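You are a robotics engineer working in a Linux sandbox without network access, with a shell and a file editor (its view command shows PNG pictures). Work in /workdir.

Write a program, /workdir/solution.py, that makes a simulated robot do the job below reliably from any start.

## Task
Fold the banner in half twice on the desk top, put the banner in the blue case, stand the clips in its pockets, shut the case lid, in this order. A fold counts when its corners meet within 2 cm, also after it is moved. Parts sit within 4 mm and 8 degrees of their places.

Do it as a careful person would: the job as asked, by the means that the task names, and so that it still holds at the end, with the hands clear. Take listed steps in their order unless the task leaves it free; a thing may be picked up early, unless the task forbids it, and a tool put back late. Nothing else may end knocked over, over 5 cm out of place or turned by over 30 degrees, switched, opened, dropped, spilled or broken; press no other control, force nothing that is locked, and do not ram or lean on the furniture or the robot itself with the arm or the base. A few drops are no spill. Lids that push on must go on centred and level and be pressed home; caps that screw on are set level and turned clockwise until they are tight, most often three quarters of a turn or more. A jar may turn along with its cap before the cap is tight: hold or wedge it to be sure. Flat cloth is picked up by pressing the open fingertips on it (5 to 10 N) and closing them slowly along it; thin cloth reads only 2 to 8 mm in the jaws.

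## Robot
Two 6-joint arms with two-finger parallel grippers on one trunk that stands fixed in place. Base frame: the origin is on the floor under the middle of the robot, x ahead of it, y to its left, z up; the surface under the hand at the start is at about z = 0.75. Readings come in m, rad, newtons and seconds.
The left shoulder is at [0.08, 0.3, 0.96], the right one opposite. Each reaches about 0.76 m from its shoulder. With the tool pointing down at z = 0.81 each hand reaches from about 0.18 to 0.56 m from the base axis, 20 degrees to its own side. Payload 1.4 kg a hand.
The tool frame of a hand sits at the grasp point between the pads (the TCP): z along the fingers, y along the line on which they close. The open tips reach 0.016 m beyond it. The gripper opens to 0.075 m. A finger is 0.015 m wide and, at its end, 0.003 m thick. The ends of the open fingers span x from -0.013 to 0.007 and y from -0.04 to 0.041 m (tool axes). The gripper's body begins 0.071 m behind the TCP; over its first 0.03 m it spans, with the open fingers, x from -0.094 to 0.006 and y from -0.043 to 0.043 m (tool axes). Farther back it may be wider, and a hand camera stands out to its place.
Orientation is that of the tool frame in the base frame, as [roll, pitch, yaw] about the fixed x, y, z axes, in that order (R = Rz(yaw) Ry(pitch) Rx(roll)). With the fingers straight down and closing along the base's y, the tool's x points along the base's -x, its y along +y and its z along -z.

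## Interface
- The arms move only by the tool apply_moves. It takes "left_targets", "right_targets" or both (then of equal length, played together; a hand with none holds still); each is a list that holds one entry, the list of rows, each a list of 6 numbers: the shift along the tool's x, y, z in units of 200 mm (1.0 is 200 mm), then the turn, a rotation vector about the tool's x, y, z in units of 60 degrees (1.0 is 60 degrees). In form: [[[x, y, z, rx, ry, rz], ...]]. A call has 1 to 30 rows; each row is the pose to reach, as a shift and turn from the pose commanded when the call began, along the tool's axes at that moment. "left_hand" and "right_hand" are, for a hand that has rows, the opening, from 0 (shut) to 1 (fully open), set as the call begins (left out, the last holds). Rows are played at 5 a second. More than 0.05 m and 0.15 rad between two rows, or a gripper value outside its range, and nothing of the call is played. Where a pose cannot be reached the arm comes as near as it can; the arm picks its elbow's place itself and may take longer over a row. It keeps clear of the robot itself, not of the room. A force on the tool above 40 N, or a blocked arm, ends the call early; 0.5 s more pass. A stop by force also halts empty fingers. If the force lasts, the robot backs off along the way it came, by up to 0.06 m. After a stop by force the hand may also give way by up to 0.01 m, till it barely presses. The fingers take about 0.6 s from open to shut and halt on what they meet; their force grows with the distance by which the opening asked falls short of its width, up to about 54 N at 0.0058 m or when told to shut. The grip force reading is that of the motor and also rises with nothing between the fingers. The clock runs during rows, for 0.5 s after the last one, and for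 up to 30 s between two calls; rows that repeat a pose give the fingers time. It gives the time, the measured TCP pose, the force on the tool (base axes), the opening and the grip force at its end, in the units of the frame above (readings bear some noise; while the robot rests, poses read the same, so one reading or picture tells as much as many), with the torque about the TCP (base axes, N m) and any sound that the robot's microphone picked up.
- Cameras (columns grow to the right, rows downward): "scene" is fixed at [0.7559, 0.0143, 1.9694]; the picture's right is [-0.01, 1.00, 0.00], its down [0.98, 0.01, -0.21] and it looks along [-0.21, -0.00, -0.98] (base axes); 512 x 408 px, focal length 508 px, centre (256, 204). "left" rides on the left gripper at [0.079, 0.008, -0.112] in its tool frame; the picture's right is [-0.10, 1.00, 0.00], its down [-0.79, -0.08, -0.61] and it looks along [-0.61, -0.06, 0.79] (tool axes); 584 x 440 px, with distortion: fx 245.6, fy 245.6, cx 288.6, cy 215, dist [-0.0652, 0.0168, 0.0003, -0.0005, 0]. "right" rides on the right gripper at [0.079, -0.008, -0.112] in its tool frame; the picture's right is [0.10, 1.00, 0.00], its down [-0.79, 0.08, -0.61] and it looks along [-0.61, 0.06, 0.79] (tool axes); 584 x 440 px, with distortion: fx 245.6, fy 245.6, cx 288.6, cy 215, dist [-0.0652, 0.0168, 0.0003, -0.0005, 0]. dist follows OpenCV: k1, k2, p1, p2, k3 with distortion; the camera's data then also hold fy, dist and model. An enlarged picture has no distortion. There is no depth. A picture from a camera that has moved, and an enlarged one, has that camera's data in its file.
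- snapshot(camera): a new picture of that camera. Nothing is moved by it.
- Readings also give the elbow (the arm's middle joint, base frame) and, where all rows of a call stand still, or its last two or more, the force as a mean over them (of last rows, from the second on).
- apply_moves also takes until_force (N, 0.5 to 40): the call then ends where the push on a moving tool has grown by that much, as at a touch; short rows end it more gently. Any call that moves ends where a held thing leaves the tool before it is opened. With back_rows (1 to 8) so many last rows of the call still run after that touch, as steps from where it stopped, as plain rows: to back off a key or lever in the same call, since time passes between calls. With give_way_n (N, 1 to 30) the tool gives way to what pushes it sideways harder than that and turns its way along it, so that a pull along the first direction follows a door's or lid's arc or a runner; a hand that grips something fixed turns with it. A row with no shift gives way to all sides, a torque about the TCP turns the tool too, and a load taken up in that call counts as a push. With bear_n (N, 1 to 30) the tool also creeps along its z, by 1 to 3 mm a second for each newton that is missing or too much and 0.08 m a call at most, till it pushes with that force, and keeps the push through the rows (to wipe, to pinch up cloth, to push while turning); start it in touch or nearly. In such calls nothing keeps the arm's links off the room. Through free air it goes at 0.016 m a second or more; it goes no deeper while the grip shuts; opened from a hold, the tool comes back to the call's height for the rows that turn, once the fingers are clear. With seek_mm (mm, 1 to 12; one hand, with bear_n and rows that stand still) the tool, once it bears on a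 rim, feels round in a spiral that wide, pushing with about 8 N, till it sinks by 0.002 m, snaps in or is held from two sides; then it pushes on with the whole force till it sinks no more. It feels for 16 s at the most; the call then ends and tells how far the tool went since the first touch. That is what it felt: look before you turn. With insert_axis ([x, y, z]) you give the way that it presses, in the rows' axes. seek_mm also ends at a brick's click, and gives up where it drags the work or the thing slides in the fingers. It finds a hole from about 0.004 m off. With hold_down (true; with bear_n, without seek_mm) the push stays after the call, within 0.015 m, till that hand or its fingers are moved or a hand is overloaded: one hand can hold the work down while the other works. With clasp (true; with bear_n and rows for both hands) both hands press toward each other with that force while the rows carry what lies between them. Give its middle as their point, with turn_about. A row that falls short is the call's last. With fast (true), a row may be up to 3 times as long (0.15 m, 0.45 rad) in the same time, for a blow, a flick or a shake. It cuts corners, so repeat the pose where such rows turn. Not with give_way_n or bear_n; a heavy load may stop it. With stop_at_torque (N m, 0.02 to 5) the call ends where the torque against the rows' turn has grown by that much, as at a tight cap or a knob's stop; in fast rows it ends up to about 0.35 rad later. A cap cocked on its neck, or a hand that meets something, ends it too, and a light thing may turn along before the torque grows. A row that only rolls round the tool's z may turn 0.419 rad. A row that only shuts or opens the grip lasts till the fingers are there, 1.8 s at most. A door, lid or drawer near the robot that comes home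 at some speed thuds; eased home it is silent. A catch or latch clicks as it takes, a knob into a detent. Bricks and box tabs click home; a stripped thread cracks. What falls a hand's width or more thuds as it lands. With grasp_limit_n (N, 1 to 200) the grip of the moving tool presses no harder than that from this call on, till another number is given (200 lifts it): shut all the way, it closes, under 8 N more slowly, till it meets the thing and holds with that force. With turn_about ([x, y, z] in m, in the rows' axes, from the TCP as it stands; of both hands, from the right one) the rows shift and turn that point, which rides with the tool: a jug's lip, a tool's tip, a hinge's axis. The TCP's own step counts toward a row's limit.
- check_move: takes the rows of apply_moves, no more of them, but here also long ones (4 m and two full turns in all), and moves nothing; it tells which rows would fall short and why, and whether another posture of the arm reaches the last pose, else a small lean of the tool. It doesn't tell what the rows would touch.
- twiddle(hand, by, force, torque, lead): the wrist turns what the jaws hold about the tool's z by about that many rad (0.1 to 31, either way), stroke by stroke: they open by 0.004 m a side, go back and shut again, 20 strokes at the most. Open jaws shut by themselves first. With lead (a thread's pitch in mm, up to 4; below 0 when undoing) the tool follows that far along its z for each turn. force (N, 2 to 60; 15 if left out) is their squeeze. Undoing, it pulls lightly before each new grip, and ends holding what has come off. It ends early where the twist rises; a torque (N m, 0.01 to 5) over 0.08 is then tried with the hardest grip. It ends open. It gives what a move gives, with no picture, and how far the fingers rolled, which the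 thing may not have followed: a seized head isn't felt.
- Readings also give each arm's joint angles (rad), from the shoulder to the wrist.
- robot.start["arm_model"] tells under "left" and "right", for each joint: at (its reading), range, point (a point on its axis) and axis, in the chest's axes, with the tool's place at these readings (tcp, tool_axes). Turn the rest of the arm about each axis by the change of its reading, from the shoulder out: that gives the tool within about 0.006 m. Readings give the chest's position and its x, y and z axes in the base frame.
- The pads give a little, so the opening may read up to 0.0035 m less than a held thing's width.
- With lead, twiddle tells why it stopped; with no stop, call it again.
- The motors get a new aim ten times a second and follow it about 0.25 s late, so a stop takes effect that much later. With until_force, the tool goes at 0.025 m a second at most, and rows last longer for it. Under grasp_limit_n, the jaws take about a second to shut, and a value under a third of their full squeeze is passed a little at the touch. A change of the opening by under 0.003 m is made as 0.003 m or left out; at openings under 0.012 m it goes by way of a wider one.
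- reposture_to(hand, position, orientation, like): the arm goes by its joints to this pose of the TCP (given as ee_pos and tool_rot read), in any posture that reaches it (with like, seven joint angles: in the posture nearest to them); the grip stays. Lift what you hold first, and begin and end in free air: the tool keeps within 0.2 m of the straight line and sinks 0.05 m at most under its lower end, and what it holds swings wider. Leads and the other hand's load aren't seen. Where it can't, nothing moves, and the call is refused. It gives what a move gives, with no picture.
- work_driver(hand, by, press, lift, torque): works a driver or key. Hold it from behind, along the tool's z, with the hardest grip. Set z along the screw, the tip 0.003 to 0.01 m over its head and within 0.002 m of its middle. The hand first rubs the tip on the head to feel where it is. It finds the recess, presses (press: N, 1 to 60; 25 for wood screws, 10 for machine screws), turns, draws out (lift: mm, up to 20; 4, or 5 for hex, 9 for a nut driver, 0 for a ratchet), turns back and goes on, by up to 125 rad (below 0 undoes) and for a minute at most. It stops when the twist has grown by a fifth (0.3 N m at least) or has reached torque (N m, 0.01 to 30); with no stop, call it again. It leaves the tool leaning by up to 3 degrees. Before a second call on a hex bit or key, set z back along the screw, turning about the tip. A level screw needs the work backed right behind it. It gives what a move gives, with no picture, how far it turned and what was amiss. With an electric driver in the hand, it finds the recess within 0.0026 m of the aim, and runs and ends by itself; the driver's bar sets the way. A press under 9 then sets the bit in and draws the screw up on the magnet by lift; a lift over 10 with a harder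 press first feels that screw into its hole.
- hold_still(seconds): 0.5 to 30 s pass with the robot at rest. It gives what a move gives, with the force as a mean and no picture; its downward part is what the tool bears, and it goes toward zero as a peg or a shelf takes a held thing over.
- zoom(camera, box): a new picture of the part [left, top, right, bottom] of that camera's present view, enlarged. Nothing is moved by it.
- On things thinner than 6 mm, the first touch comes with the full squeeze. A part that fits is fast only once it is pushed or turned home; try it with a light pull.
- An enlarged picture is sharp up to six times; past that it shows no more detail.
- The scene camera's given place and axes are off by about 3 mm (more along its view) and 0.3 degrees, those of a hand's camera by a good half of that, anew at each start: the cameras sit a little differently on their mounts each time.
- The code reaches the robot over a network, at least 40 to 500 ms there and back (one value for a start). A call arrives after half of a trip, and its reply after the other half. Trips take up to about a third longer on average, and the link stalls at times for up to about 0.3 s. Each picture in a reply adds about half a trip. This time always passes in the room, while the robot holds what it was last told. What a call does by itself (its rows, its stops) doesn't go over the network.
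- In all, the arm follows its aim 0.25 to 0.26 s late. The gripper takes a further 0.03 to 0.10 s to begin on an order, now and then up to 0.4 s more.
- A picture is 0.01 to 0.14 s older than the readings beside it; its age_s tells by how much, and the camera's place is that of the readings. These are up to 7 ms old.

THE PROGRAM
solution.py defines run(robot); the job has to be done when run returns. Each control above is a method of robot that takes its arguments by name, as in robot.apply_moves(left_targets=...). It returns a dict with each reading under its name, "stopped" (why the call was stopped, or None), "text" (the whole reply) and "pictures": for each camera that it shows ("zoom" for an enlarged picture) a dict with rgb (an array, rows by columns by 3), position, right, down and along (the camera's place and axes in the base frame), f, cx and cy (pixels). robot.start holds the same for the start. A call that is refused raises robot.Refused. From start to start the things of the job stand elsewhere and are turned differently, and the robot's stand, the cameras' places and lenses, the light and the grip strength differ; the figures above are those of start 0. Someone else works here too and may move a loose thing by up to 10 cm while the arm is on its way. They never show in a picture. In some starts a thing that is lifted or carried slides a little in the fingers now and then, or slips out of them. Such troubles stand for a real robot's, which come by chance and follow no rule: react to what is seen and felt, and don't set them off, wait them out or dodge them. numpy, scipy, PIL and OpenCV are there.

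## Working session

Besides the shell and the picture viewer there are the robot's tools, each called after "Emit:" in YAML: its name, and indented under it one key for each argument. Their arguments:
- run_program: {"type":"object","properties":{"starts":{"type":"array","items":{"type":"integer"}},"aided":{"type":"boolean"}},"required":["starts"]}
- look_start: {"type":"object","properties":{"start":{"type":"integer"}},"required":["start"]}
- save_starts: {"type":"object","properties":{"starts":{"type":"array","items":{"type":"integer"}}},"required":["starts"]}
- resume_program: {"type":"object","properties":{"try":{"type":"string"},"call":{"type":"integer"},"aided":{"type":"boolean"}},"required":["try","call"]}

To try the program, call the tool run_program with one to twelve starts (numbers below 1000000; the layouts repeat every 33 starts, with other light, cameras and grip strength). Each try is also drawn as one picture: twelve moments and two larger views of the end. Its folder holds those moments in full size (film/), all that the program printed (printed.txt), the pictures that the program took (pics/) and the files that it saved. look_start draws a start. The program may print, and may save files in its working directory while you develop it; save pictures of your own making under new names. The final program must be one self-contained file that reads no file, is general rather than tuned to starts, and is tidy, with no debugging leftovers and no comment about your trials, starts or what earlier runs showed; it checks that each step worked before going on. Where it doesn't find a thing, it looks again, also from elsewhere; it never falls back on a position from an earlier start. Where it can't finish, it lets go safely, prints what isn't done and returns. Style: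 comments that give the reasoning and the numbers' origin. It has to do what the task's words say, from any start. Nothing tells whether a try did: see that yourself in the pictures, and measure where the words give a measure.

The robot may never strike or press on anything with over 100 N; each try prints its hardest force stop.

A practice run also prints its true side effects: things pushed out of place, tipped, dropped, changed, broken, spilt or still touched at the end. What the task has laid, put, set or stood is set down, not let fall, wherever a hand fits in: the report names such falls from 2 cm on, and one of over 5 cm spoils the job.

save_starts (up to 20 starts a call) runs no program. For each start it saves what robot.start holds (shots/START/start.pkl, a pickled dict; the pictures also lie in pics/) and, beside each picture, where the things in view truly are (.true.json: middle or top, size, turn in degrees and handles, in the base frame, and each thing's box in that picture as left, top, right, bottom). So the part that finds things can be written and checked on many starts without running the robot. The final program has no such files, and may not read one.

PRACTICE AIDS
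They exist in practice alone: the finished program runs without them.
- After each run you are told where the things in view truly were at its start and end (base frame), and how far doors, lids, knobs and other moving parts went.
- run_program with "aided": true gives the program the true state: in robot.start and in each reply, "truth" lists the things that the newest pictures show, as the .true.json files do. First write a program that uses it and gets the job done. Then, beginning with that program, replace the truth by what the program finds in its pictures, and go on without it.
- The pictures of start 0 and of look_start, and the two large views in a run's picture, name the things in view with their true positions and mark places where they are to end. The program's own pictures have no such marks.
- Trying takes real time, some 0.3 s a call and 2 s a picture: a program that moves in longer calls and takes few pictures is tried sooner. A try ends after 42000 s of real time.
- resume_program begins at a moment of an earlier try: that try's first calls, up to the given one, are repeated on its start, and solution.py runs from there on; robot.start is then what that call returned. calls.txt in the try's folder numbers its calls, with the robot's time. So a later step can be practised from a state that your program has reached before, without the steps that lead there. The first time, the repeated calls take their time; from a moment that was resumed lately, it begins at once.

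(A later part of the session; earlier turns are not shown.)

```bash
cd /workdir; cat src/55_spread.py
```

```text
# ---------------------------------------------------------------------------------------------
# Spreading the banner out
# ---------------------------------------------------------------------------------------------

DIAGONAL = np.hypot(LONG, SHORT)
GRIP_INSET = 0.02  # a pinched corner is held about this far in
DROPS = {LONG: SHORT - GRIP_INSET, DIAGONAL: LONG * SHORT / DIAGONAL}
APEX_ASIDE = (LONG**2 - SHORT**2) / (2 * DIAGONAL)  # of the free corners from the diagonal's middle
PLEAT_HEIGHT = 0.017  # of the cloth that stands between the fingers
HEM = 0.042  # a pleat this far behind a corner leaves the corner itself free
PATIENCE = 1800  # seconds after which the banner is given up; spreading and folding it once take about 400
BEAM_X, BEAM_HEIGHT = 0.163, 0.125  # the front of the beam that carries the arms, and how far over the desk a hand clears it


def length_held(span):
    """Which of the banner's lengths is taken to lie between hands that have it taut this far apart."""
    return DIAGONAL if span > LONG - 0.01 else LONG


class Spreader(ClothHands):
    """Opens the heap out: by a corner, then by the diagonal, then by a long side.

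    Each time the banner is hung and laid down again, the part that hung lowest trails behind, smooth and easy to take.
    """

    def __init__(self, arms, eyes):
        super().__init__(arms, eyes)
        self.tried = []
        self.front_outside = None  # which way round the banner has been folded before, if it has

    def draw_heap_from(self, place, view):
        """Pinch the heap from above near a place, lift that part and set it down farther off along the desk."""
        inward, way = unit(view.middle - place), [0, np.sign(view.middle[1] - place[1]), 0]
        choices = self.pinch_choices("left", Tip.side(place + 0.045 * inward, inward), ON_TIP)
        log('DRAW HEAP', mm(place), len(choices))
        if choices and self.pinch(choices[0]):
            point, axes = choices[0].pose(0, shut=1)
            self.arms.go("left", *((point + np.multiply(way, off) + [0, 0, rise], axes) for off, rise in ((0.01, 0.07), (0.1, 0.07), (0.1, 0.025))))
        self.let_go()

    def take_any(self, view):
        """Pinch the tip that is most like a corner. Returns the hand that holds it, or None."""
        def unlikeness(tip):
            return tip.angle - 5 * norm(tip.place - view.middle)

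        tips = sorted(view.tips, key=unlikeness)[:4] + [view.tip_toward([-1, side]) for side in (-1, 0, 1)]
        choices = [choice for tip, hand in product(tips, HANDS) for choice in self.pinch_choices(hand, tip, ON_HEAP)[:1]]
        # A tip that has been tried in vain gives way to another.
        pinch = min(choices, default=None, key=lambda choice: unlikeness(choice.tip) + 0.3 * choice.cost + 0.3 * (choice.hand == "right")
                    + sum(norm(choice.tip.place - place) < 0.03 for place in self.tried))
        if pinch is None:
            raise Trouble("the banner is out of reach")
        self.tried.append(pinch.tip.place)
        return pinch.hand if self.pinch(pinch) else None

    def take_upper(self, view):
        """Pinch the folded banner from above, till the fingers have its upper layer alone. Returns the hand, or None.

        Taken at a tip, it would be held by all layers and stay folded however it hangs.
        """
        room = ndimage.distance_transform_edt(view.mask)
        places, tried = view.chart.points[room > 0.7 * room.max()][::10, :2], [view.middle]
        for thickest in (TWO_LAYERS, TWO_LAYERS, FULL_GAP):
            tried.append(max(places, key=lambda place: min(norm(place - other) for other in tried)))
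            # The first fold's crease lies on the far side; a finger that slid away from it would draw the lower layer along.
            tip = Tip.side(tried[-1] - [ON_TIP / 2, 0], heading(0))
            pinch = min((choice for hand in HANDS for choice in self.pinch_choices(hand, tip, ON_TIP)[:1]),
                        key=lambda choice: choice.cost + 0.3 * (choice.hand == "right"), default=None)
            if pinch and self.pinch(pinch) and self.arms.gap(pinch.hand) < thickest:
                return pinch.hand
            self.let_go()
        return None

    def take_trailing(self, hand, expected, most_unlike):
        """Pinch the corner that trails about there, while the other hand keeps its hold. Returns whether that worked."""
        other = self.arms.aim[OTHER[hand]]

        def unlikeness(tip):
            return 10 * norm(tip.place - expected.place) + abs(wrap(bearing(tip.inward) - bearing(expected.inward))) + max(tip.angle - 1.7, 0)

        def tip_in(view):
            dbg_view(view, self)
            tips = view.tips + [view.tip_toward(-expected.inward)] if view.found else []
            return min((tip for tip in tips if view.seen[tip.index] and unlikeness(tip) < most_unlike), key=unlikeness, default=None)

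        self.park([hand])
        tip = tip_in(self.eyes.banner())
        if tip is None:
            # The arm that holds may hide it from the scene camera.
            above = at(np.maximum(expected.place - [0.03, 0], [0.29, -1]), 0.2)
            hovers = [upright(hand, above, outward(hand, above) + twist) for twist in (0, 0.4, -0.4, 0.8, -0.8)]
            hover = max(hovers, key=lambda pose: round(min(between_arms({hand: pose, OTHER[hand]: other}), 2 * ARM_ROOM), 2))
            if not self.travel({hand: hover}, {hand: FULL_GAP}, 0.12, wait=2):
                tip = tip_in(self.eyes.banner_near(hand, expected.place, LAYER, 0.22))
        if tip is None:
            return False
        log('trailing', hand[0], 'exp', mm(expected.place), 'off', mm(tip.place - expected.place), 'from holder', mm(norm(tip.place - other[0][:2])), round(unlikeness(tip), 1))
        choices = [choice for choice in self.pinch_choices(hand, tip, ON_TIP)[:40] if all(
            between_arms({hand: choice.pose(rise), OTHER[hand]: other}) > ARM_ROOM for rise in (0, 0.1))]
        return bool(choices) and self.pinch(choices[0])

    def take_tail(self, holder):
        """Hung by any point, the banner's lowest point is a corner: lay that down sideways for the other hand to take."""
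        arms, way = self.arms, np.array([0.0, SIDE[holder]])
        # Clear of the case, and where one hand can hold it high and the other reach it.
        beside = self.case.place[1]
        y = max(beside + 0.19, -0.13) if holder == "left" else np.clip(beside + 0.4, 0.03, 0.22)
        place = np.array([max(self.edge + 0.12, 0.36), y])

        def station(point, height, lean=0.0):
            # Leaning the way it goes, the hand leaves room over the tail.
            axes = turn(np.append(across(way), 0) * lean) @ tool(outward(holder, point))
            return fingertips_at(holder, at(point, height), axes)

        midway = (fingertips(arms.aim[holder])[:2] + place + 0.1 * way) / 2
        if arms.go(holder, station(midway, 0.3), station(place, 0.53), speed=0.3, wait=2):
            return False
        if not self.shake({holder: np.append(SWING * way, -0.03)}):
            return False
        dbg_hung(self, 'single', holder)
        path = [station(place + along * way, height, lean) for along, height, lean in ((0.1, 0.42, 0), (0.26, 0.28, 0.3), (0.38, 0.2, 0.6))]
        if arms.go(holder, *path, speed=0.3) or not self.holds(holder):
            return False
        return self.take_trailing(OTHER[holder], Tip.square(place + 0.04 * way, way), 3.2)

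    @property
    def overhang(self):
        """How far before the desk's edge the banner is let down."""
        return min((self.edge - BEAM_X) * 0.6, 0.05)

    def hanging_lane(self):
        """Where the banner can hang and be shaken clear of the case and of the robot."""
        return Lane([max(self.edge + 0.07, 0.31), max(self.case.place[1] + 0.39, 0.0)], 0.0)

    def stretch(self, grasp):
        """Lift the banner with both hands and draw it taut. Returns the grasp as it is then, or None."""
        lane, height = self.hanging_lane(), grasp.drop + 0.06
        if not self.hang(grasp, lane, -HANG_BACK, height):
            return None
        # The arms are soft: where the hands no longer follow, the cloth is taut.
        while grasp.span < DIAGONAL and grasp.span - self.span() < 0.022:
            grasp = grasp.spanning(grasp.span + 0.025)
            if not self.carry([grasp.poses(lane, -HANG_BACK, height)], 0.1):
                return None
        log('taut', mm(self.span() - 0.008)); dbg_hung(self, 'taut')
        return grasp.spanning(self.span() - 0.008)

    def stretch_corners(self, span):
        """The same for hands that hold a corner each and start this far apart."""
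        aim = self.arms.aim
        slant = self.hands_lane().slant
        # Hands that point nearly along their arms take least room; a twisted grip does no harm at this stage.
        yaws = {hand: outward(hand, point) + wrap(yaw_of(axes) - outward(hand, point)) for hand, (point, axes) in aim.items()}
        axes = {hand: tool(np.clip(yaws[hand] - slant + 0.4 * SIDE[hand], -0.7, 0.7) - 0.4 * SIDE[hand]) for hand in HANDS}
        grasp = self.stretch(Grasp(axes, {hand: SIDE[hand] * span / 2 for hand in HANDS}, DROPS[LONG]))
        if grasp and length_held(grasp.span) == DIAGONAL:
            # So far apart, the right hand comes down beside the lid; turned like this, its body leaves that 3 cm of room.
            axes["right"] = tool(max(yaw_of(axes["right"]), 0.9))
        return grasp and Grasp(axes, grasp.lefts, DROPS[length_held(grasp.span)])

    def leave_to(self, holder):
        """The other hand lets go of the hanging banner."""
        self.arms.grip({OTHER[holder]: 0.05})
        self.park([OTHER[holder]])

    def take_diagonal(self, holder):
        """Each hand in turn takes the lowest corner, till the two hold opposite ones. Returns the grasp, or None."""
        # Good holds on the diagonal measured 0.46 to 0.49 m; in the end a worse one will do.
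        for least in (0.45, 0.44, 0.41, 0.0):
            grasp = self.take_tail(holder) and self.stretch_corners(0.33)
            if not grasp or grasp.span > least:
                return grasp
            holder = OTHER[holder]
            self.leave_to(holder)

    @lru_cache(None)
    def ease_when_flat(self, x, y, ahead):
        """What it costs to take the banner this far behind its near edge, which is laid to (x, y) or comes to lie a little beyond."""
        lanes = Lane([x, y], 0.0), Lane([x + 0.02, y + 0.01], 0.07)
        return np.mean([pinching_cost(self.best_pair([lane.sides(ahead, LONG)], ON_FLAT, PLEAT)) for lane in lanes])

    def plan_lay(self, grasp, next_pinches):
        """The best lane in which to lay the banner down, away from the robot, to be pinched next at these depths."""
        widths = (LONG, LONG) if length_held(grasp.span) == LONG else (0, grasp.span)
        lane, cost = self.best_lane(grasp, self.lanes(widths, grasp.drop, [0.0], (0.035, 0.06, 0.085)), lambda lane: [(lane, grasp.drop, 0.012)],
                                    lambda lane: sum(self.ease_when_flat(*lane.origin, ahead) for ahead in next_pinches))
        log('lane', mm(lane.origin), round(lane.slant, 2), 'cost', round(cost, 1))
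        return lane

    def lay(self, grasp, next_pinches):
        """Shake the banner and lay it down. Returns the lane, or None.

        Its lower edge goes down between the robot and the desk and is drawn up over the desk's edge,
        which opens corners that are bent under.
        """
        lane, drop = self.plan_lay(grasp, next_pinches), grasp.drop
        aloft = Lane([self.hanging_lane().origin[0], lane.origin[1]], 0.0)
        if not (self.carry([grasp.poses(aloft, -HANG_BACK, drop + 0.07)]) and self.shake_out(aloft)):
            return None
        dbg_hung(self, 'shaken')
        brink = self.edge - lane.origin[0]
        gap = brink - self.overhang
        stations = [(gap, drop - 0.08), (brink + 0.05, drop - 0.11), (0.6 * drop, 0.07), (drop - 0.035, 0.03), (drop, 0.012)]
        laid = (self.carry([grasp.poses(lane, gap, drop + 0.04)], 0.12, wait=5)
                and self.carry([grasp.poses(lane, *station) for station in stations], [0.12, 0.12, 0.15, 0.12, 0.08]))
        return lane if laid else None

    def upper_corner(self, lane):
        """For the banner laid down by its diagonal: the hand on whose side the upper layer's free corner lies, and about where.

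        Only one face is printed, with a stripe along each short side, so just one of the two layers shows a stripe:
        the upper one if the middle, where they overlap, shows print too.
        """
        view = self.eyes.banner()
        if view.found:
            lane = Lane(lane.point(lane.local(view.line - lane.origin)[:, 0].min()), lane.slant)
        striped = max(HANDS, key=lambda hand: view.printed(lane, (0, 0.1), sorted([0.02 * SIDE[hand], 0.25 * SIDE[hand]])))
        hand = striped if view.printed(lane, (0.13, 0.3), (-0.08, 0.08)) > PRINTED else OTHER[striped]
        dbg_view(view, self); log('upper', hand, 'striped', striped, round(view.printed(lane, (0.13, 0.3), (-0.08, 0.08)), 2))
        return hand, Tip.square(lane.point(0.015, SIDE[hand] * APEX_ASIDE), lane.ahead)

    def open_out(self, holder):
        """Lift what a hand has pinched and lay it down by a long side. A hand that took the lower layer's corner would twist it."""
        grasp = holder and self.take_diagonal(holder)
        for _ in range(3):
            by_side = grasp and length_held(grasp.span) == LONG
            lane = grasp and self.lay(grasp, [HEM] if by_side else [])
            if not lane:
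                break
            if by_side:
                self.release(dict.fromkeys(HANDS, 0.6 * lane.ahead), 0.05)
                break
            taker, corner = self.upper_corner(lane)
            self.release({taker: 0.6 * lane.ahead}, 0.05)
            grasp = self.take_trailing(taker, corner, 2.4) and self.stretch_corners(0.27)
            if grasp and grasp.span < SHORT + 0.01:
                self.leave_to(OTHER[taker])
                grasp = self.take_diagonal(OTHER[taker])
        self.let_go()

    def turn_over(self, pinches):
        """Lay the banner down anew by the pleats behind its near corners, so that its far edge trails and is drawn flat.

        A pinched corner stays creased; these are only turned up in a hem, which falls open when it next hangs.
        """
        grasp = self.stretch(Grasp.of(pinches, SHORT - HEM - PLEAT_HEIGHT))
        lane = grasp and self.lay(grasp, [HEM, SHORT / 2])
        if lane:
            self.release(dict.fromkeys(HANDS, lane.ahead), 0.04)
        self.let_go()
        return bool(lane)

    def measure(self, slant=0.0):
        """The banner as a sheet, from a picture that it fills."""
        line = self.look().line
        low, high = line.min(0) - 0.03, line.max(0) + 0.03
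        return Sheet(BannerView(self.eyes.desk(low, high), low, high), slant)

    @staticmethod
    def is_open(sheet):
        """Whether the banner lies in one layer but for its edges, with a long side toward the robot."""
        return (sheet.view.area > 0.55 * LONG * SHORT and -0.06 < sheet.width - LONG < 0.02
                and all(55 < np.degrees(corner.angle) < 130 for corner in sheet.near))

    @staticmethod
    def is_smooth(sheet, most_lack):
        """Whether its near edge has its whole length and two whole corners."""
        return sheet.width > LONG - 0.012 and all(corner.lack < most_lack and 80 < np.degrees(corner.angle) < 103 for corner in sheet.near)

    def unfold(self):
        """If the banner lies as a strip, take its upper layer by two pleats and turn it over. Returns whether that was done."""
        strip = self.measure()
        is_strip = abs(strip.width - LONG) < 0.07 and np.abs(strip.depths - SHORT / 2).max() < 0.04
        # The fingers keep off the sides, where the lower layer may stick out.
        tips = [Tip.side(tip.place + 0.01 * tip.inward, tip.inward) for tip in strip.on_sides(HEM)] if is_strip else []
        pinches = tips and self.best_pair([tips], ON_FLAT, PLEAT)
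        log('UNFOLD', bool(pinches))
        if not pinches:
            return False
        for p in pinches:
            # The far finger stays where it is: it would draw the lower layer along by the crease.
            p.sweep = 0.65 * ON_FLAT * strip.ahead
        self.pleat(pinches)
        holders = [hand for hand in HANDS if PINCHED < self.arms.gap(hand) < TWO_LAYERS]
        if len(holders) == 2:
            return self.turn_over(pinches)
        if holders:
            self.leave_to(holders[0])
            self.open_out(holders[0])
        self.let_go()
        return False

    def spread(self, make_room, folded):
        """Returns the sheet once both long edges in turn have lain smooth toward the robot.

        A corner that is turned in on top outlasts all turns, but the first fold draws it over the desk's edge.
        So after three turns a smooth near edge will do.
        """
        turns, smooth, self.tried = 0, folded and self.unfold(), []
        while self.arms.state["time"] < PATIENCE:
            make_room(self.draw_heap_from)
            sheet = self.measure(); dbg_sheet(self, sheet)
            # Blur takes up to 5 mm off a whole corner; one that is turned in lacks 11 mm or more.
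            was_smooth, smooth = smooth, self.is_open(sheet) and self.is_smooth(sheet, 0.007 + 0.001 * turns)
            # A fold leaves its crease: with the other face up, that is a valley just where a pleat has to rise.
            right_way_up = self.front_outside in (None, sheet.shows_front()) or turns > 4
            # A deeper hem would reach the middle, where the fingers pinch next.
            if smooth and (was_smooth or turns > 2) and right_way_up and sheet.depths.min() > SHORT - HEM - 0.02:
                return sheet
            pinches = (turns < 6 or smooth and turns < 9) and self.is_open(sheet) and self.best_pair([sheet.on_sides(HEM)], ON_FLAT, PLEAT)
            log('ROUND', 'turn' if pinches else 'diagonal', smooth if pinches else folded, 'front' if sheet.shows_front() else 'back')
            if pinches:
                turned = self.pleat(pinches) and self.turn_over(pinches)
                turns, smooth, folded = turns + 1, smooth and turned, False
                self.let_go()
            else:
                self.open_out((self.take_upper if folded else self.take_any)(self.look()))
                # Should it not lie open now, the other way of taking it up is tried.
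                turns, smooth, folded = 0, False, not folded
        raise Trouble("the banner would not lie or fold neatly")
```

```bash
cd /workdir; cat src/60_fold.py
```

```text
# ---------------------------------------------------------------------------------------------
# Folding
# ---------------------------------------------------------------------------------------------

OVERDRAW = 0.03  # the folded banner is drawn on by this much while it is laid down, which pulls it straight
CREASE, OPEN_SIDE = 0, 1  # the strip's far and near edge
# For the pleats there: how far inside the edge the fingers' middle keeps, and their opening and stroke on flat cloth.
# At the crease they have to take both layers and not the upper one alone; at the open side they stand clear of a broad hump.
CROSS_PLEATS = {CREASE: (0.009, ON_FLAT, GATHERED), OPEN_SIDE: (0.018, 0.068, 0.034)}
RIDGE_PULL = 0.007  # drawn away by the pleat at the crease, the halves lag and close in at the open side by about as much
STEEP = 0.025  # with less gathered at the open side, the hump there is so broad that the fingers would stand on its flanks
# The openings allow for the errors of camera and arm; the right fingers also have to clear the ridge's wider foot.
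RIDGE_OPENINGS = {"left": 0.04, "right": 0.052}
RIDGE_INSETS = {"left": 0.012, "right": 0.018}  # of the hands' places from the ridge's ends
SLIDING_GAP = 0.018  # loose round the packet's crease, yet too narrow for it to fall over
LEANS = np.arange(0, 0.76, 0.15)
# Of the 2 cm by which corners may lie apart, so much may show after the first fold and after both.
STRIP_APART, PACKET_APART = 0.01, 0.016


class Astride:
    """A way for a hand to stand astride a ridge of the cloth, this far along the ridge's lane.

    Two hands on one ridge are so near each other that they have to tilt apart along it and to lean to their own sides.
    """

    def __init__(self, hand, ridge, ahead, opening, tilt, lean):
        self.hand, self.ridge, self.ahead, self.opening, self.tilt, self.lean = hand, ridge, ahead, opening, tilt, lean
        self.axes = yawed(ridge.slant) @ turn([-SIDE[hand] * lean, 0, 0]) @ tool(0, tilt)
        # Where the right hand leans, its higher finger may pass over the inner layer.
        self.cost = (8 if hand == "right" else 1) * lean + 0.4 * abs(tilt)
        self.floor, self.height = 0.0, NIP_HEIGHT  # of the flat cloth as this hand feels it, and of the fingertips

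    def leaning(self, more):
        return Astride(self.hand, self.ridge, self.ahead, self.opening, self.tilt, self.lean + more)

    def pose(self, height, shut=0.0, back=0.0):
        """The pose with the lowest corner of the fingertips this far above the desk, once they have shut by that share."""
        corner = (1 - shut) * self.opening / 2 * abs(self.axes[2, 1]) + 0.007 * abs(self.axes[2, 0])
        return at(self.ridge.point(self.ahead - back), height + corner) - TIP * self.axes[:, 2], self.axes


class Folder(Spreader):
    """Each fold: pinch a pleat at both ends of its line and lift it, so that the halves hang down alike, then lay them down.

    The corners are never gripped: they hang free and trail side by side.
    """

    def drawing_up(self, grasp, lane):
        """Stations that let the hanging halves down before the desk's edge, draw them up over it and round into a lane.

        Set down on the desk's top instead, the lower half's edge would often be tucked under.
        """
        drop, inside = grasp.drop, np.sign(lane.slant) * (grasp.span / 2 + PLEAT_INSET)
        pivot = lane.point(-OVERDRAW, inside)
        slants = np.linspace(0, lane.slant, 1 + int(np.ceil(abs(lane.slant) / 0.3)))
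        arc = [Lane(pivot - inside * across(heading(slant)), slant) for slant in slants]
        brink = self.edge - arc[0].origin[0]
        # Where the gap before the desk is narrow, the hands lean away from the robot's beam and stay above it.
        lean = 10 * max(0.0, BEAM_X + 0.045 - self.edge + self.overhang)
        over = [(brink - self.overhang, drop + 0.04, lean), (brink - self.overhang, max(drop - 0.04, BEAM_HEIGHT if lean else 0), lean),
                (brink - 0.3 * self.overhang, drop - 0.04, lean), (brink + 0.3 * drop, drop - 0.045)]
        # The heights follow the curve in which a dragged cloth hangs.
        down = [(0.82 * drop - OVERDRAW / 2, 0.42 * drop), (drop - 0.012, 0.025), (drop, 0.012)]
        return ([(arc[0], *station) for station in over] + [(way, 0.58 * drop, 0.68 * drop) for way in arc]
                + [(lane, *station) for station in down])

    def best_fold_lane(self, grasp, lanes, onward, least=np.inf):
        def hardest(lane):
            stations = self.drawing_up(grasp, lane)
            return stations[-1], stations[-3], stations[-4]

        return self.best_lane(grasp, lanes, hardest, onward, least)

    def lay_folded(self, grasp, lane):
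        """Lift the pleat that both hands hold and lay the halves down in the lane. Returns whether they held on."""
        arms, stations = self.arms, self.drawing_up(grasp, lane)
        # Up on the spot at first, so that neither half is rolled over on the desk.
        spot = self.hands_lane()
        if not (self.hang(grasp, Lane(spot.origin, 0.3 * spot.slant), 0, 0.8 * grasp.drop, 0.12)
                and self.hang(grasp, *stations[0][:3]) and self.carry([arms.aim], wait=5)):
            return False
        dbg_halves(self, 'still', stations[0][0])
        return self.carry([grasp.poses(*station) for station in stations[1:]], 0.1)

    def fold_once(self, sheet):
        """Long side onto long side. Returns the strip if the corners meet, else None."""
        best, least = None, np.inf
        lanes = self.lanes((LONG, LONG), SHORT / 2, [0.0], (0.035, 0.06, 0.09, 0.12))
        for pinches in islice(self.pairs(sheet.on_sides(SHORT / 2), ON_FLAT, PLEAT), 8):
            grasp = Grasp.of(pinches, SHORT / 2 - PLEAT_HEIGHT)
            lane, cost = self.best_fold_lane(grasp, lanes, self.ease_of_folding_again, least - pinching_cost(pinches))
            if lane:
                best, least = (pinches, grasp, lane), cost + pinching_cost(pinches)
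        log('plan', best and ([(mm(p.tip.place), round(np.degrees(p.yaw)), p.tilt) for p in best[0]], mm(best[2].origin)), round(least, 1))
        if best is None:
            return None
        pinches, grasp, lane = best
        laid = self.pleat(pinches) and self.lay_folded(grasp, lane)
        if laid:
            dbg_halves(self, 'down', lane)
            self.release(dict.fromkeys(HANDS, lane.ahead), 0.04)
            self.front_outside = sheet.shows_front()
        self.let_go()
        strip = laid and self.measure()
        dbg_fold(self, 1, strip, LONG, SHORT / 2, STRIP_APART)
        return strip if strip and strip.is_neat(LONG, SHORT / 2, STRIP_APART) else None

    def ways_astride(self, hand, ridge, ahead, opening, tilts, leans):
        """Those that the arm can make, best first."""
        def is_possible(pose):
            return (joint_room(hand, *pose) > 0.08 and off_trunk(hand, pose) > TRUNK_ROOM and off_desk(hand, pose) > 0.008
                    and self.case.clearance(hand, pose, walls=False) > 0.03)

        ways = [Astride(hand, ridge, ahead, opening, tilt, lean) for tilt, lean in product(tilts, leans)]
        return sorted((way for way in ways if is_possible(way.pose(NIP_HEIGHT, 1)) and is_possible(way.pose(0.035))), key=lambda way: way.cost)

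    def cross_pleat(self, middle, depth, edge, gathered=0.0):
        """The left hand's best pinch at an edge of a strip with this midline, where so much is gathered already; or None."""
        inset, opening, stroke = CROSS_PLEATS[edge]
        gathered = np.clip(gathered, 0, stroke - 0.004)
        tip = middle.ends(depth)[edge]
        tip.place = tip.place + (inset - PLEAT_INSET) * tip.inward
        pinch = next((p for p in self.pinch_choices("left", tip, max(opening - gathered, 0.038), MIDDLE) if abs(p.yaw) < 1), None)
        if pinch:
            pinch.stroke = stroke - gathered
        return pinch

    def ridge_grips(self, ridge, depth):
        """The right and the left hand's best ways to take the two ends of a ridge, or None."""
        rights = [(right, arm_spheres("right", right.pose(NIP_HEIGHT, 1)))
                  for right in self.ways_astride("right", ridge, RIDGE_INSETS["right"], RIDGE_OPENINGS["right"], LEANS, LEANS[:5])]
        lefts = [(left, [arm_spheres("left", left.pose(*stage)) for stage in ((NIP_HEIGHT, 1), (0.03, 0), (0.09, 0))])
                 for left in self.ways_astride("left", ridge, depth - RIDGE_INSETS["left"], RIDGE_OPENINGS["left"], (-0.3, -0.15, 0, 0.15), LEANS)]
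        pairs = [(right, left) for (right, holding), (left, coming) in product(rights, lefts)
                 if all(between_spheres(holding, stage) > ARM_ROOM for stage in coming)]
        return min(pairs, key=pinching_cost, default=None)

    @lru_cache(None)
    def ease_of_folding_again(self, lane):
        """What it costs to raise a ridge and to take it, where the strip comes to lie within a centimetre of a lane."""
        costs = []
        for off in (-0.01, 0.01):
            middle = Lane(lane.origin + off, 0.0)
            pleats = [self.cross_pleat(middle, SHORT / 2, edge) for edge in CROSS_PLEATS]
            grips = all(pleats) and self.ridge_grips(middle, SHORT / 2)
            costs.append(pinching_cost(grips and (*pleats, *grips)))
        return np.mean(costs)

    def raise_ridge(self, strip, widths):
        """Raise a ridge of both layers right across a strip that had these widths. Returns the strip as it is then, or None.

        A pleat at the crease draws the halves in, which leaves a hump of both layers at the open side; it is taken twice if
        that is too low. A pleat there then makes the hump steep. Pushed together without fingers beside it, it would get a flat top.
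        """
        for edge in (CREASE, CREASE, OPEN_SIDE):
            gathered = widths - strip.widths()
            if edge == CREASE and gathered[OPEN_SIDE] > STEEP:
                continue
            pleat = self.cross_pleat(*strip.midline(), edge, gathered[edge])
            held = pleat and self.pleat([pleat])
            whole = held and (edge == CREASE or self.arms.gap("left") > TWO_LAYERS)
            if held and edge == CREASE:
                point, axes = self.arms.aim["left"]
                self.arms.go("left", (point + np.append(RIDGE_PULL * strip.ahead, 0), axes), speed=0.05, despite=(LOST,))
            if held:
                self.release({"left": np.zeros(2)}, 0.04)
            self.let_go()
            strip = whole and self.measure()
            dbg_ridge(self, edge, strip, widths)
            if not strip:
                return None
        # The outline shows whether the lower layer has come along, and whether the ridge is a double one.
        gathered = widths - strip.widths()
        return strip if gathered[OPEN_SIDE] > STEEP and gathered.max() < 0.05 else None

    def flatten(self):
        """Draw a ridge out again by sliding the strip's ends apart. Returns the strip if its corners still meet, else None."""
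        strip = self.measure()
        tips = [Tip.side(tip.place + 0.03 * tip.inward, tip.inward) for tip in strip.on_sides(0.065)]
        presses = strip.widths().min() < LONG - 0.014 and self.best_pair([tips], FULL_GAP, PLEAT)
        if presses and self.hover(presses) and not self.press(presses):
            # The soft arms lag by half of this while the fingers slide.
            self.arms.follow({p.hand: [p.pose(-p.depth, p.shift + 0.05 * SIDE[p.hand] * strip.left)] for p in presses}, 0.05, wait=2)
        strip = self.measure()
        dbg_fold(self, 1, strip, LONG, SHORT / 2, STRIP_APART); log('FLATTENED', mm(strip.widths()), mm(strip.apart(LONG, SHORT / 2)))
        return strip if strip.is_neat(LONG, SHORT / 2, PACKET_APART) and strip.widths().min() > LONG - 0.025 else None

    def take_ridge(self, astride):
        """Shut the fingers on the ridge just above the flat cloth: pressing, they would slide the upper layer over the lower."""
        arms, hand = self.arms, astride.hand
        if self.travel({hand: astride.pose(0.035)}, {hand: astride.opening}, 0.11, wait=1):
            if hand == "left":
                self.make_way()
            return False
        arms.settle([hand], 0.003, 2)
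        dbg_hover(self, hand); log('   hover', hand[0], mm(arms.pose(hand)[0] - arms.aim[hand][0]))
        # The desk is felt for, as the hand's height is known to no better than a centimetre.
        for height in np.arange(0.014, -0.03, -0.005):
            if arms.go(hand, astride.pose(height), speed=0.1):
                return False
            lag = arms.pose(hand)[0][2] - arms.aim[hand][0][2]
            if lag > 0.007:
                break
        astride.floor, astride.height = height + lag, height + lag + NIP_HEIGHT
        return self.shut_on(astride)

    def shut_on(self, astride):
        """Returns whether the fingers have the ridge between them."""
        arms, hand = self.arms, astride.hand
        for _ in range(2):
            arms.go(hand, astride.pose(astride.height), gap=astride.opening, speed=0.05)
            arms.settle([hand], 0.0015, 3)
            dbg_hover(self, hand); log('   risen', mm(astride.height), mm(arms.pose(hand)[0] - arms.aim[hand][0]))
            for shut in np.linspace(0, 1, 1 + int(np.ceil(astride.opening / 0.021)))[1:]:
                arms.play({hand: [astride.pose(astride.height, shut)]}, {hand: (1 - shut) * astride.opening}, wait=int(shut == 1),
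                          grasp_limit_n=30, despite=(LOST,))
                if shut < 1:
                    arms.settle([hand], 0.0025, 2)
            dbg_hover(self, hand); log('   shut', mm(arms.pose(hand)[0] - arms.aim[hand][0]), arms.gap(hand))
            if self.holds(hand, PINCHED):
                return arms.gap(hand) < WEDGED
            dbg_keel(self, 'miss', astride.ridge)
            astride.height -= 0.004
        return False

    def crease_grip(self, grasp, lane):
        """The right hand's best way to stand astride the middle of the packet's crease, tilted to pass the lid; or None."""
        crease = Lane(lane.point(grasp.drop, grasp.lefts["right"] - RIDGE_INSETS["right"]), lane.slant + np.pi / 2)
        return next(iter(self.ways_astride("right", crease, SHORT / 4, SLIDING_GAP, LEANS[3:], LEANS[:4])), None)

    def ease_of_stowing(self, grasp, lane):
        """What it costs to take the packet by its crease and to steer it into the case, where it lies in a lane."""
        grip = self.crease_grip(grasp, lane)
        aside = lane.point(grasp.drop)[0] - self.case.place[0] - BAY_X
        return grip.cost + 2 * abs(lane.slant + np.pi / 2) + 5 * abs(aside) if grip else np.inf

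    def slide_along(self, grip, lane):
        """Let go of the packet, the right hand staying astride its crease and moving to the middle. Returns whether it got there.

        The crease then still stands upright and can be taken with all its layers. Once it has fallen over, any pinch shifts them.
        """
        arms = self.arms
        self.release({"left": lane.ahead}, 0.04)
        self.park(["left"])
        start = grip.pose(grip.height, back=grip.ahead - RIDGE_INSETS["right"])
        if arms.go("right", start, speed=0.06) or arms.grip({"right": SLIDING_GAP}, wait=2, despite=(LOST,)):
            return False
        dbg_hover(self, 'right'); dbg_spread(self, 'opened', lane)
        return not arms.go("right", grip.pose(grip.height), speed=0.04, wait=2)

    def lies_square(self, lane):
        """Whether the packet's trailing end, which the hand leaves in view, is little wider or longer than one layer."""
        low, high = lane.origin - 0.17, lane.origin + 0.17
        view = BannerView(self.eyes.desk(low, high), low, high)
        if not view.found:
            return False
        aheads = view.line @ lane.ahead
        end = view.line[aheads < aheads.min() + 0.08]
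        width = min(np.ptp(end @ across(heading(lane.slant + off))) for off in np.arange(-0.2, 0.21, 0.02))
        dbg_view(view, self); dbg_spread(self, 'FOLD2 ' + mm(width) + ' tail ' + mm(aheads.min() - lane.origin @ lane.ahead), lane)
        # Halves that are alike end a centimetre or so ahead of the lane's start.
        return width < SHORT / 2 + PACKET_APART and aheads.min() > lane.origin @ lane.ahead - 0.008

    def lay_packet(self, right, left):
        """Lay the strip down folded by the ridge that the hands hold. Returns the right hand's stance at the crease, or None."""
        tilt = max(right.tilt, 0.45)
        axes = {"left": tool(np.pi / 2, min(left.tilt, tilt - 0.75)), "right": tool(np.pi / 2, tilt)}
        grasp = Grasp(axes, dict.fromkeys(HANDS, 0.0), LONG / 2 - PLEAT_HEIGHT).spanning(left.ahead - right.ahead)
        lanes = self.lanes((SHORT / 2, SHORT / 2), LONG / 2, np.arange(-1.5, -0.5, 0.15), (0.04, 0.07, 0.1))
        lane, cost = self.best_fold_lane(grasp, lanes, lambda lane: self.ease_of_stowing(grasp, lane))
        log('plan', mm(right.ridge.point(right.ahead)), [(round(float(k.tilt), 2), round(float(k.lean), 2)) for k in (left, right)], lane and (mm(lane.origin), round(float(lane.slant), 2)), round(cost, 1))
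        if lane and self.lay_folded(grasp, lane):
            dbg_halves(self, 'down', lane)
            grip = self.crease_grip(grasp, lane)
            grip.height = right.floor + NIP_HEIGHT - LAYER / 2
            if self.slide_along(grip, lane) and self.lies_square(lane):
                return grip
        self.let_go()
        return None

    def fold_again(self, strip):
        """One end of the strip onto the other. If the corners meet, returns the right hand's stance at the crease, else None.

        From above, the fingers would catch only the upper layer at the open side. So the pleat is begun at the crease,
        where the layers are one, and stands right across before the hands take it.
        """
        widths = strip.widths()
        for _ in range(3):
            ridged = self.raise_ridge(strip, widths)
            grips = ridged and self.ridge_grips(*ridged.midline())
            # A grip on both layers read 2.4 mm or more.
            taken = grips and self.take_ridge(grips[0]) and self.arms.gap("right") > 0.0023
            # The robot may reckon the left elbow nearer to the right wrist than it is, and hold it back.
            if taken and any(map(self.take_ridge, (grips[1], grips[1].leaning(0.2)))):
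                return self.lay_packet(*grips)
            self.let_go()
            strip = self.flatten()
            if not strip:
                break
        return None
```

```bash
cd /workdir; cat dev/p.sh; for s in 134 135 148; do echo == $s; grep -E "pleat l|keel rid|RIDGE|FOLD|FLATT|risen|shut " runs/054_start$s/log.txt | cut -c1-230 | awk '/FOLD1/{f=1} f' | head -32; done
```

```text
#!/bin/bash
# p.sh RUN start from to [width]
awk -F'[][|]' -v a=$3 -v b=$4 '$2>=a && $2<=b' /workdir/runs/$1_start$2/log.txt | grep -v -E "clips \[|checkpoint|\] case " | sed 's/|[0-9]*\]/]/; s/np.float64//g' | cut -c1-${5:-190}
== 134
[302.8|1858] FOLD1 true 8 True top-bottom l,r ['[7,4,0]', '[2,1,0]'] [[6,209,1],[-1,205,1],[-3,-205,1],[-1,-204,1]]
[316.3|1946] pleat l [498,158] yaw -0 tilt 0.0 [60,36]  press -1,0,2 shut 5,0,2 risen 0,-1,1 nipped 1,-0,1 gap 0.0016 
[322.9|1990]   keel rid0 [[4,199,1],[-3,193,1],[-2,-193,2],[-2,-196,1]] [0, 0] seen [34,21]
[337.0|2088] pleat l [505,160] yaw 0 tilt 0.0 [38,4]  press 0,-1,2 shut -1,-1,2 risen -0,0,-0 nipped 1,3,4 gap 0.0024 
[343.6|2126]   keel rid0 [[3,188,1],[-3,182,1],[-2,-183,2],[-2,-185,1]] [0, 0] seen [49,41]
[359.3|2267] pleat l [370,162] yaw 0 tilt 0.0 [38,4]  press -1,0,2 shut -2,-0,2 risen -0,0,-0 nipped -0,1,-0 gap 0.0016 
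[365.2|2299] RIDGE 1 not held
[379.7|2380] FOLD1 true 11 True top-bottom l,r ['[7,9,0]', '[0,4,0]'] [[6,211,1],[-1,202,1],[-2,-209,2],[-2,-205,2]]
[379.7|2380] FLATTENED [408,420] 0
[393.4|2469] pleat l [523,166] yaw 1 tilt 0.0 [60,36]  press -2,-10,3 shut -9,-9,2 risen -1,-1,-1 nipped -1,-1,-0 gap 0.0024 
[400.1|2502]   keel rid0 [[1,183,1],[-2,176,1],[-2,-178,3],[-2,-181,2]] [0, 0] seen [67,48]
[414.1|2624] pleat l [401,171] yaw -1 tilt 0.0 [38,4]  press 0,-1,2 shut 1,-0,2 risen 1,-1,0 nipped 2,0,1 gap 0.0 
[419.4|2663] pleat l [401,171] yaw -1 tilt 0.0 [38,4]  risen 1,1,-0 nipped 1,0,-1 gap 0.0 
[423.4|2685] RIDGE 1 not held
[439.0|2763] FOLD1 true 3 True top-bottom l,r ['[2,2,0]', '[0,-1,1]'] [[1,208,1],[-1,206,1],[-2,-206,4],[-2,-205,3]]
[439.0|2763] FLATTENED [404,418] 0
[454.3|2876] pleat l [549,163] yaw -0 tilt 0.1 [56,32]  press 0,-1,3 shut -3,3,3 risen 1,2,3 nipped 3,5,7 gap 0.0024 
[461.1|2913]   keel rid0 [[0,187,1],[-1,185,1],[-2,-184,4],[-3,-184,3]] [0, 0] seen [51,40]
[475.5|3076] pleat l [418,167] yaw 0 tilt 0.0 [38,4]  press -1,-0,2 shut -1,-1,2 risen 1,-0,0 nipped 1,-0,0 gap 0.0 
[484.9|3201] pleat l [418,167] yaw 0 tilt 0.0 [38,4]  risen -1,1,-0 nipped -1,0,-1 gap 0.0004 
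[488.9|3241] RIDGE 1 not held
[502.7|3364] FOLD1 true 4 True top-bottom l,r ['[2,3,0]', '[0,-2,1]'] [[1,209,1],[-1,206,1],[-3,-207,3],[-3,-205,2]]
[502.7|3364] FLATTENED [406,417] 0
[502.7|3368] UNFOLD True
[519.4|3546] pleat l [464,362] yaw 91 tilt 0.0 [60,36]  press -1,-1,1 shut 25,-1,1 risen -1,-0,-0 nipped 0,-0,1 gap 0.0032 
[519.4|3546] pleat r [465,-34] yaw 92 tilt 0.1 [60,36]  press 0,0,3 shut -25,-6,4 risen -2,-1,-4 nipped -2,-1,-4 gap 0.0132 
[538.8|3709] pinch l [507,321] ang 180 yaw 90 tilt 0.0 askew 0  press 1,-1,2 shut 28,-2,1 up 24,-2,22 gap 0.0
[548.8|3804] pinch l [507,321] ang 180 yaw 90 tilt 0.0 askew 0  press 0,0,3 shut 38,-3,2 up 31,-2,21 gap 0.0
[565.0|3916] pinch l [500,18] ang 180 yaw 79 tilt 0.0 askew 11  press 11,-4,7 shut 13,-5,2 up 1,7,9 gap 0.0
[576.1|4058] pinch l [500,18] ang 180 yaw 79 tilt 0.0 askew 11  press 3,-9,18 shut -2,-6,5 up 19,2,32 gap 0.0
[592.6|4111] pinch l [468,249] ang 180 yaw -90 tilt 0.0 askew 0  press -1,2,1 shut -1,2,-0 up 21,-3,24 gap 0.0
[603.2|4184] pinch l [468,249] ang 180 yaw -90 tilt 0.0 askew 0  press -1,0,1 shut 40,3,2 up 29,1,21 gap 0.0
== 135
[370.3|2399] FOLD1 true 6 True top-bottom l,r ['[1,-3,1]', '[-3,5,0]'] [[0,204,2],[-1,207,1],[1,-210,1],[-2,-205,1]]
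[387.7|2522] pleat l [503,142] yaw 2 tilt 0.0 [60,36]  press -0,1,2 shut 3,0,2 risen 0,1,-1 nipped -0,0,1 gap 0.0026 
[395.2|2560]   keel rid0 [[0,186,2],[-1,189,1],[-1,-191,1],[-3,-186,1]] [0, 0] seen [38,36]
[416.4|2717] pleat l [363,137] yaw 2 tilt 0.0 [38,4]  press 1,1,2 shut 2,1,2 risen 1,3,-1 nipped 1,3,-1 gap 0.0035 
[422.8|2747]   keel rid1 [[0,184,2],[-2,188,1],[-1,-189,1],[-2,-185,1]] [0, 0] seen [40,40]
[438.3|2825]    risen 10 [-2,0,0]
[443.8|2868]    shut [1,2,0] 0.0119
[462.8|2982] FOLD1 true 11 True top-bottom l,r ['[4,1,1]', '[-4,9,5]'] [[2,206,2],[-2,205,1],[3,-212,1],[-1,-203,6]]
[462.8|2982] FLATTENED [413,425] 4
[481.0|3205] pleat l [521,144] yaw 1 tilt 0.0 [60,36]  press -0,1,4 shut -2,12,10 risen -10,-27,-12 nipped -12,-43,-20 gap 0.0023 
[493.6|3318]   keel rid0 [[1,201,2],[-3,200,1],[2,-206,1],[-3,-199,6]] [0, 0] seen [66,6]
[509.9|3511] pleat l [500,161] yaw 3 tilt 0.0 [38,4]  press -0,-0,2 shut -3,-0,2 risen -1,1,1 nipped -2,1,1 gap 0.002 
[517.2|3558]   keel rid0 [[2,200,2],[-2,200,1],[2,-206,1],[-3,-199,6]] [0, 0] seen [59,7]
[533.3|3687] pleat l [354,153] yaw 3 tilt 0.0 [61,27]  press -0,-1,1 shut -3,-0,2 risen -0,-2,1 nipped 0,0,1 gap 0.0122 
[537.3|3709] RIDGE 1 not held
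[551.5|3813] FOLD1 true 18 False top-bottom l,r ['[6,9,1]', '[-9,15,5]'] [[3,209,2],[-3,200,1],[8,-215,1],[-1,-199,6]]
[551.5|3813] FLATTENED [405,431] 6
[568.4|3976] pleat l [516,167] yaw 1 tilt 0.0 [56,32]  press -0,-3,3 shut 7,-5,2 risen -0,-0,1 nipped -0,-0,2 gap 0.0023 
[579.9|4041]   keel rid0 [[4,186,2],[-2,180,1],[5,-191,1],[-1,-177,5]] [0, 0] seen [35,35]
[596.7|4148] pleat l [392,164] yaw 1 tilt 0.0 [38,4]  press -2,1,4 shut -1,1,3 risen -1,-2,2 nipped -1,-3,2 gap 0.0006 
[602.8|4196] pleat l [392,164] yaw 1 tilt 0.0 [38,4]  risen -0,1,-1 nipped 0,2,-1 gap 0.0017 
[609.3|4251] RIDGE 1 not held
[623.6|4326] FOLD1 true 23 False top-bottom l,r ['[6,10,1]', '[-16,17,0]'] [[3,210,2],[-3,200,1],[15,-215,1],[-1,-198,1]]
[623.6|4326] FLATTENED [406,433] 8
[623.6|4330] UNFOLD True
[642.8|4465] pleat l [430,377] yaw 88 tilt 0.0 [60,36]  press 2,1,1 shut -23,-0,1 risen -1,-1,1 nipped -1,-2,2 gap 0.002 
[642.8|4465] pleat r [430,-27] yaw 97 tilt 0.0 [60,36]  press 1,1,1 shut 27,-1,1 risen 0,-1,-2 nipped -1,-1,-3 gap 0.002 
[692.2|4890] pleat l [356,355] yaw 92 tilt 0.0 [60,36]  press -3,-2,-0 shut 0,-3,-0 risen -1,-0,-0 nipped -2,-0,-1 gap 0.002 
[692.2|4890] pleat r [356,-60] yaw 88 tilt 0.0 [60,36]  press -0,1,-0 shut -2,2,-0 risen 0,0,1 nipped 1,1,1 gap 0.002 
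[748.1|5206] pleat l [449,321] yaw 89 tilt 0.0 [60,36]  press -2,1,-0 shut 1,0,-0 risen 0,-0,-0 nipped 2,-1,1 gap 0.002 
[748.1|5206] pleat r [441,-94] yaw 89 tilt 0.0 [60,36]  press 0,1,-1 shut 2,-1,-1 risen -1,-1,-1 nipped -1,-1,-2 gap 0.002 
[768.3|5350] FOLD1 true 8 True top-bottom l,r ['[-4,0,3]', '[-6,6,0]'] [[2,207,4],[6,207,1],[5,-211,1],[-1,-205,1]]
== 148
[282.6|1610] FOLD1 true 8 True top-bottom l,r ['[1,8,0]', '[-4,-1,1]'] [[-2,210,1],[-3,202,1],[-6,-207,2],[-2,-206,1]]
[303.2|1758] pleat l [501,-30] yaw 2 tilt 0.3 [60,36]  press 0,1,3 shut -0,6,3 risen -2,-2,-4 nipped -2,-1,-4 gap 0.0026 
[311.3|1791]   keel rid0 [[-3,192,1],[-3,184,1],[-5,-187,2],[-1,-186,1]] [0, 0] seen [30,39]
[327.9|1895] pleat l [368,-36] yaw 0 tilt 0.0 [38,4]  press -0,2,2 shut 0,2,2 risen -1,-3,3 nipped -1,-3,2 gap 0.0122 
[332.8|1916] RIDGE 1 not held
[346.5|1998] FOLD1 true 9 True top-bottom l,r ['[3,-1,1]', '[-8,4,0]'] [[-2,208,1],[1,207,2],[-5,-203,1],[3,-207,1]]
[346.5|1998] FLATTENED [413,419] 0
[366.3|2159] pleat l [523,-35] yaw -1 tilt 0.5 [60,36]  press 4,7,4 shut 1,14,4 risen -2,-1,-4 nipped -1,-1,-3 gap 0.0026 
[374.4|2200]   keel rid0 [[-3,186,1],[1,185,2],[-5,-180,1],[1,-185,1]] [0, 0] seen [31,43]
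[390.1|2313] pleat l [395,-36] yaw -3 tilt 0.1 [38,4]  press 1,0,2 shut -0,1,2 risen -0,0,0 nipped -1,0,1 gap 0.0125 
[395.0|2337] RIDGE 1 not held
[408.7|2422] FOLD1 true 11 True top-bottom l,r ['[3,0,1]', '[-9,5,0]'] [[-2,207,1],[1,207,2],[-5,-203,1],[4,-208,1]]
[408.7|2422] FLATTENED [415,421] 1
[424.5|2534] pleat l [548,-44] yaw -4 tilt 0.6 [60,36]  press -3,-14,5 shut 1,-19,5 risen 1,1,-2 nipped -0,-0,-3 gap 0.0026 
[432.6|2578]   keel rid0 [[-3,186,1],[0,185,2],[-6,-179,1],[2,-186,1]] [0, 0] seen [26,42]
[449.9|2699] pleat l [424,-34] yaw -5 tilt 0.1 [38,4]  press -1,1,2 shut -2,2,2 risen -0,1,2 nipped -1,-1,-2 gap 0.0125 
[454.4|2716] RIDGE 1 not held
[468.6|2792] FOLD1 true 16 False top-bottom l,r ['[6,5,0]', '[-12,10,1]'] [[-3,205,1],[3,210,1],[-5,-201,2],[7,-211,1]]
[468.6|2792] FLATTENED [414,425] 4
[468.6|2795] UNFOLD True
[488.0|2964] pleat l [489,165] yaw -99 tilt 0.0 [60,36]  press -0,-0,0 shut -27,-1,0 risen -1,0,1 nipped -2,0,1 gap 0.002 
[488.0|2964] pleat r [445,-233] yaw 87 tilt 0.0 [60,36]  press -0,1,-4 shut -28,2,-3 risen 1,0,-1 nipped 1,0,-1 gap 0.0132 
[517.1|3377] pinch r [381,7] ang 87 yaw 133 tilt 0.0 askew 0  press -1,-1,-2 shut 38,-4,-0 up 25,-3,21 gap 0.002
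[549.8|3779] pinch l [414,-65] ang 91 yaw -19 tilt 0.1 askew 0  press -1,-0,2 shut 23,13,3 up 24,-2,19 gap 0.0017
[583.0|4167] pinch r [462,4] ang 79 yaw 33 tilt 0.1 askew 0  press 1,0,-1 shut 15,-6,0 up 24,2,19 gap 0.002
[616.9|4486] pinch l [370,24] ang 78 yaw -29 tilt 0.0 askew 0  press 0,-2,1 shut 16,4,1 up 23,2,23 gap 0.0017
[663.4|4929] pinch l [344,4] ang 86 yaw -100 tilt 0.0 askew 0  press 1,1,1 shut 31,3,1 up 25,4,22 gap 0.0017
[713.6|5215] pleat l [342,174] yaw -91 tilt 0.0 [60,36]  press -1,1,0 shut 1,3,0 risen -1,-0,1 nipped -1,-1,1 gap 0.002 
[713.6|5215] pleat r [357,-236] yaw 95 tilt 0.0 [60,36]  press -1,4,-4 shut -4,5,-4 risen 1,0,0 nipped 2,-0,0 gap 0.002 
[762.1|5609] pleat l [447,168] yaw -89 tilt 0.0 [60,36]  press 0,1,-0 shut 2,2,-0 risen -1,0,1 nipped -2,1,1 gap 0.002 
[762.1|5609] pleat r [454,-245] yaw 93 tilt 0.0 [60,36]  press 1,2,-4 shut -1,4,-4 risen -0,0,-2 nipped -0,1,-2 gap 0.002 
[780.6|5800] FOLD1 true 8 True top-bottom l,r ['[2,8,1]', '[-1,0,1]'] [[-2,210,4],[-4,202,3],[0,-206,2],[1,-206,1]]
```

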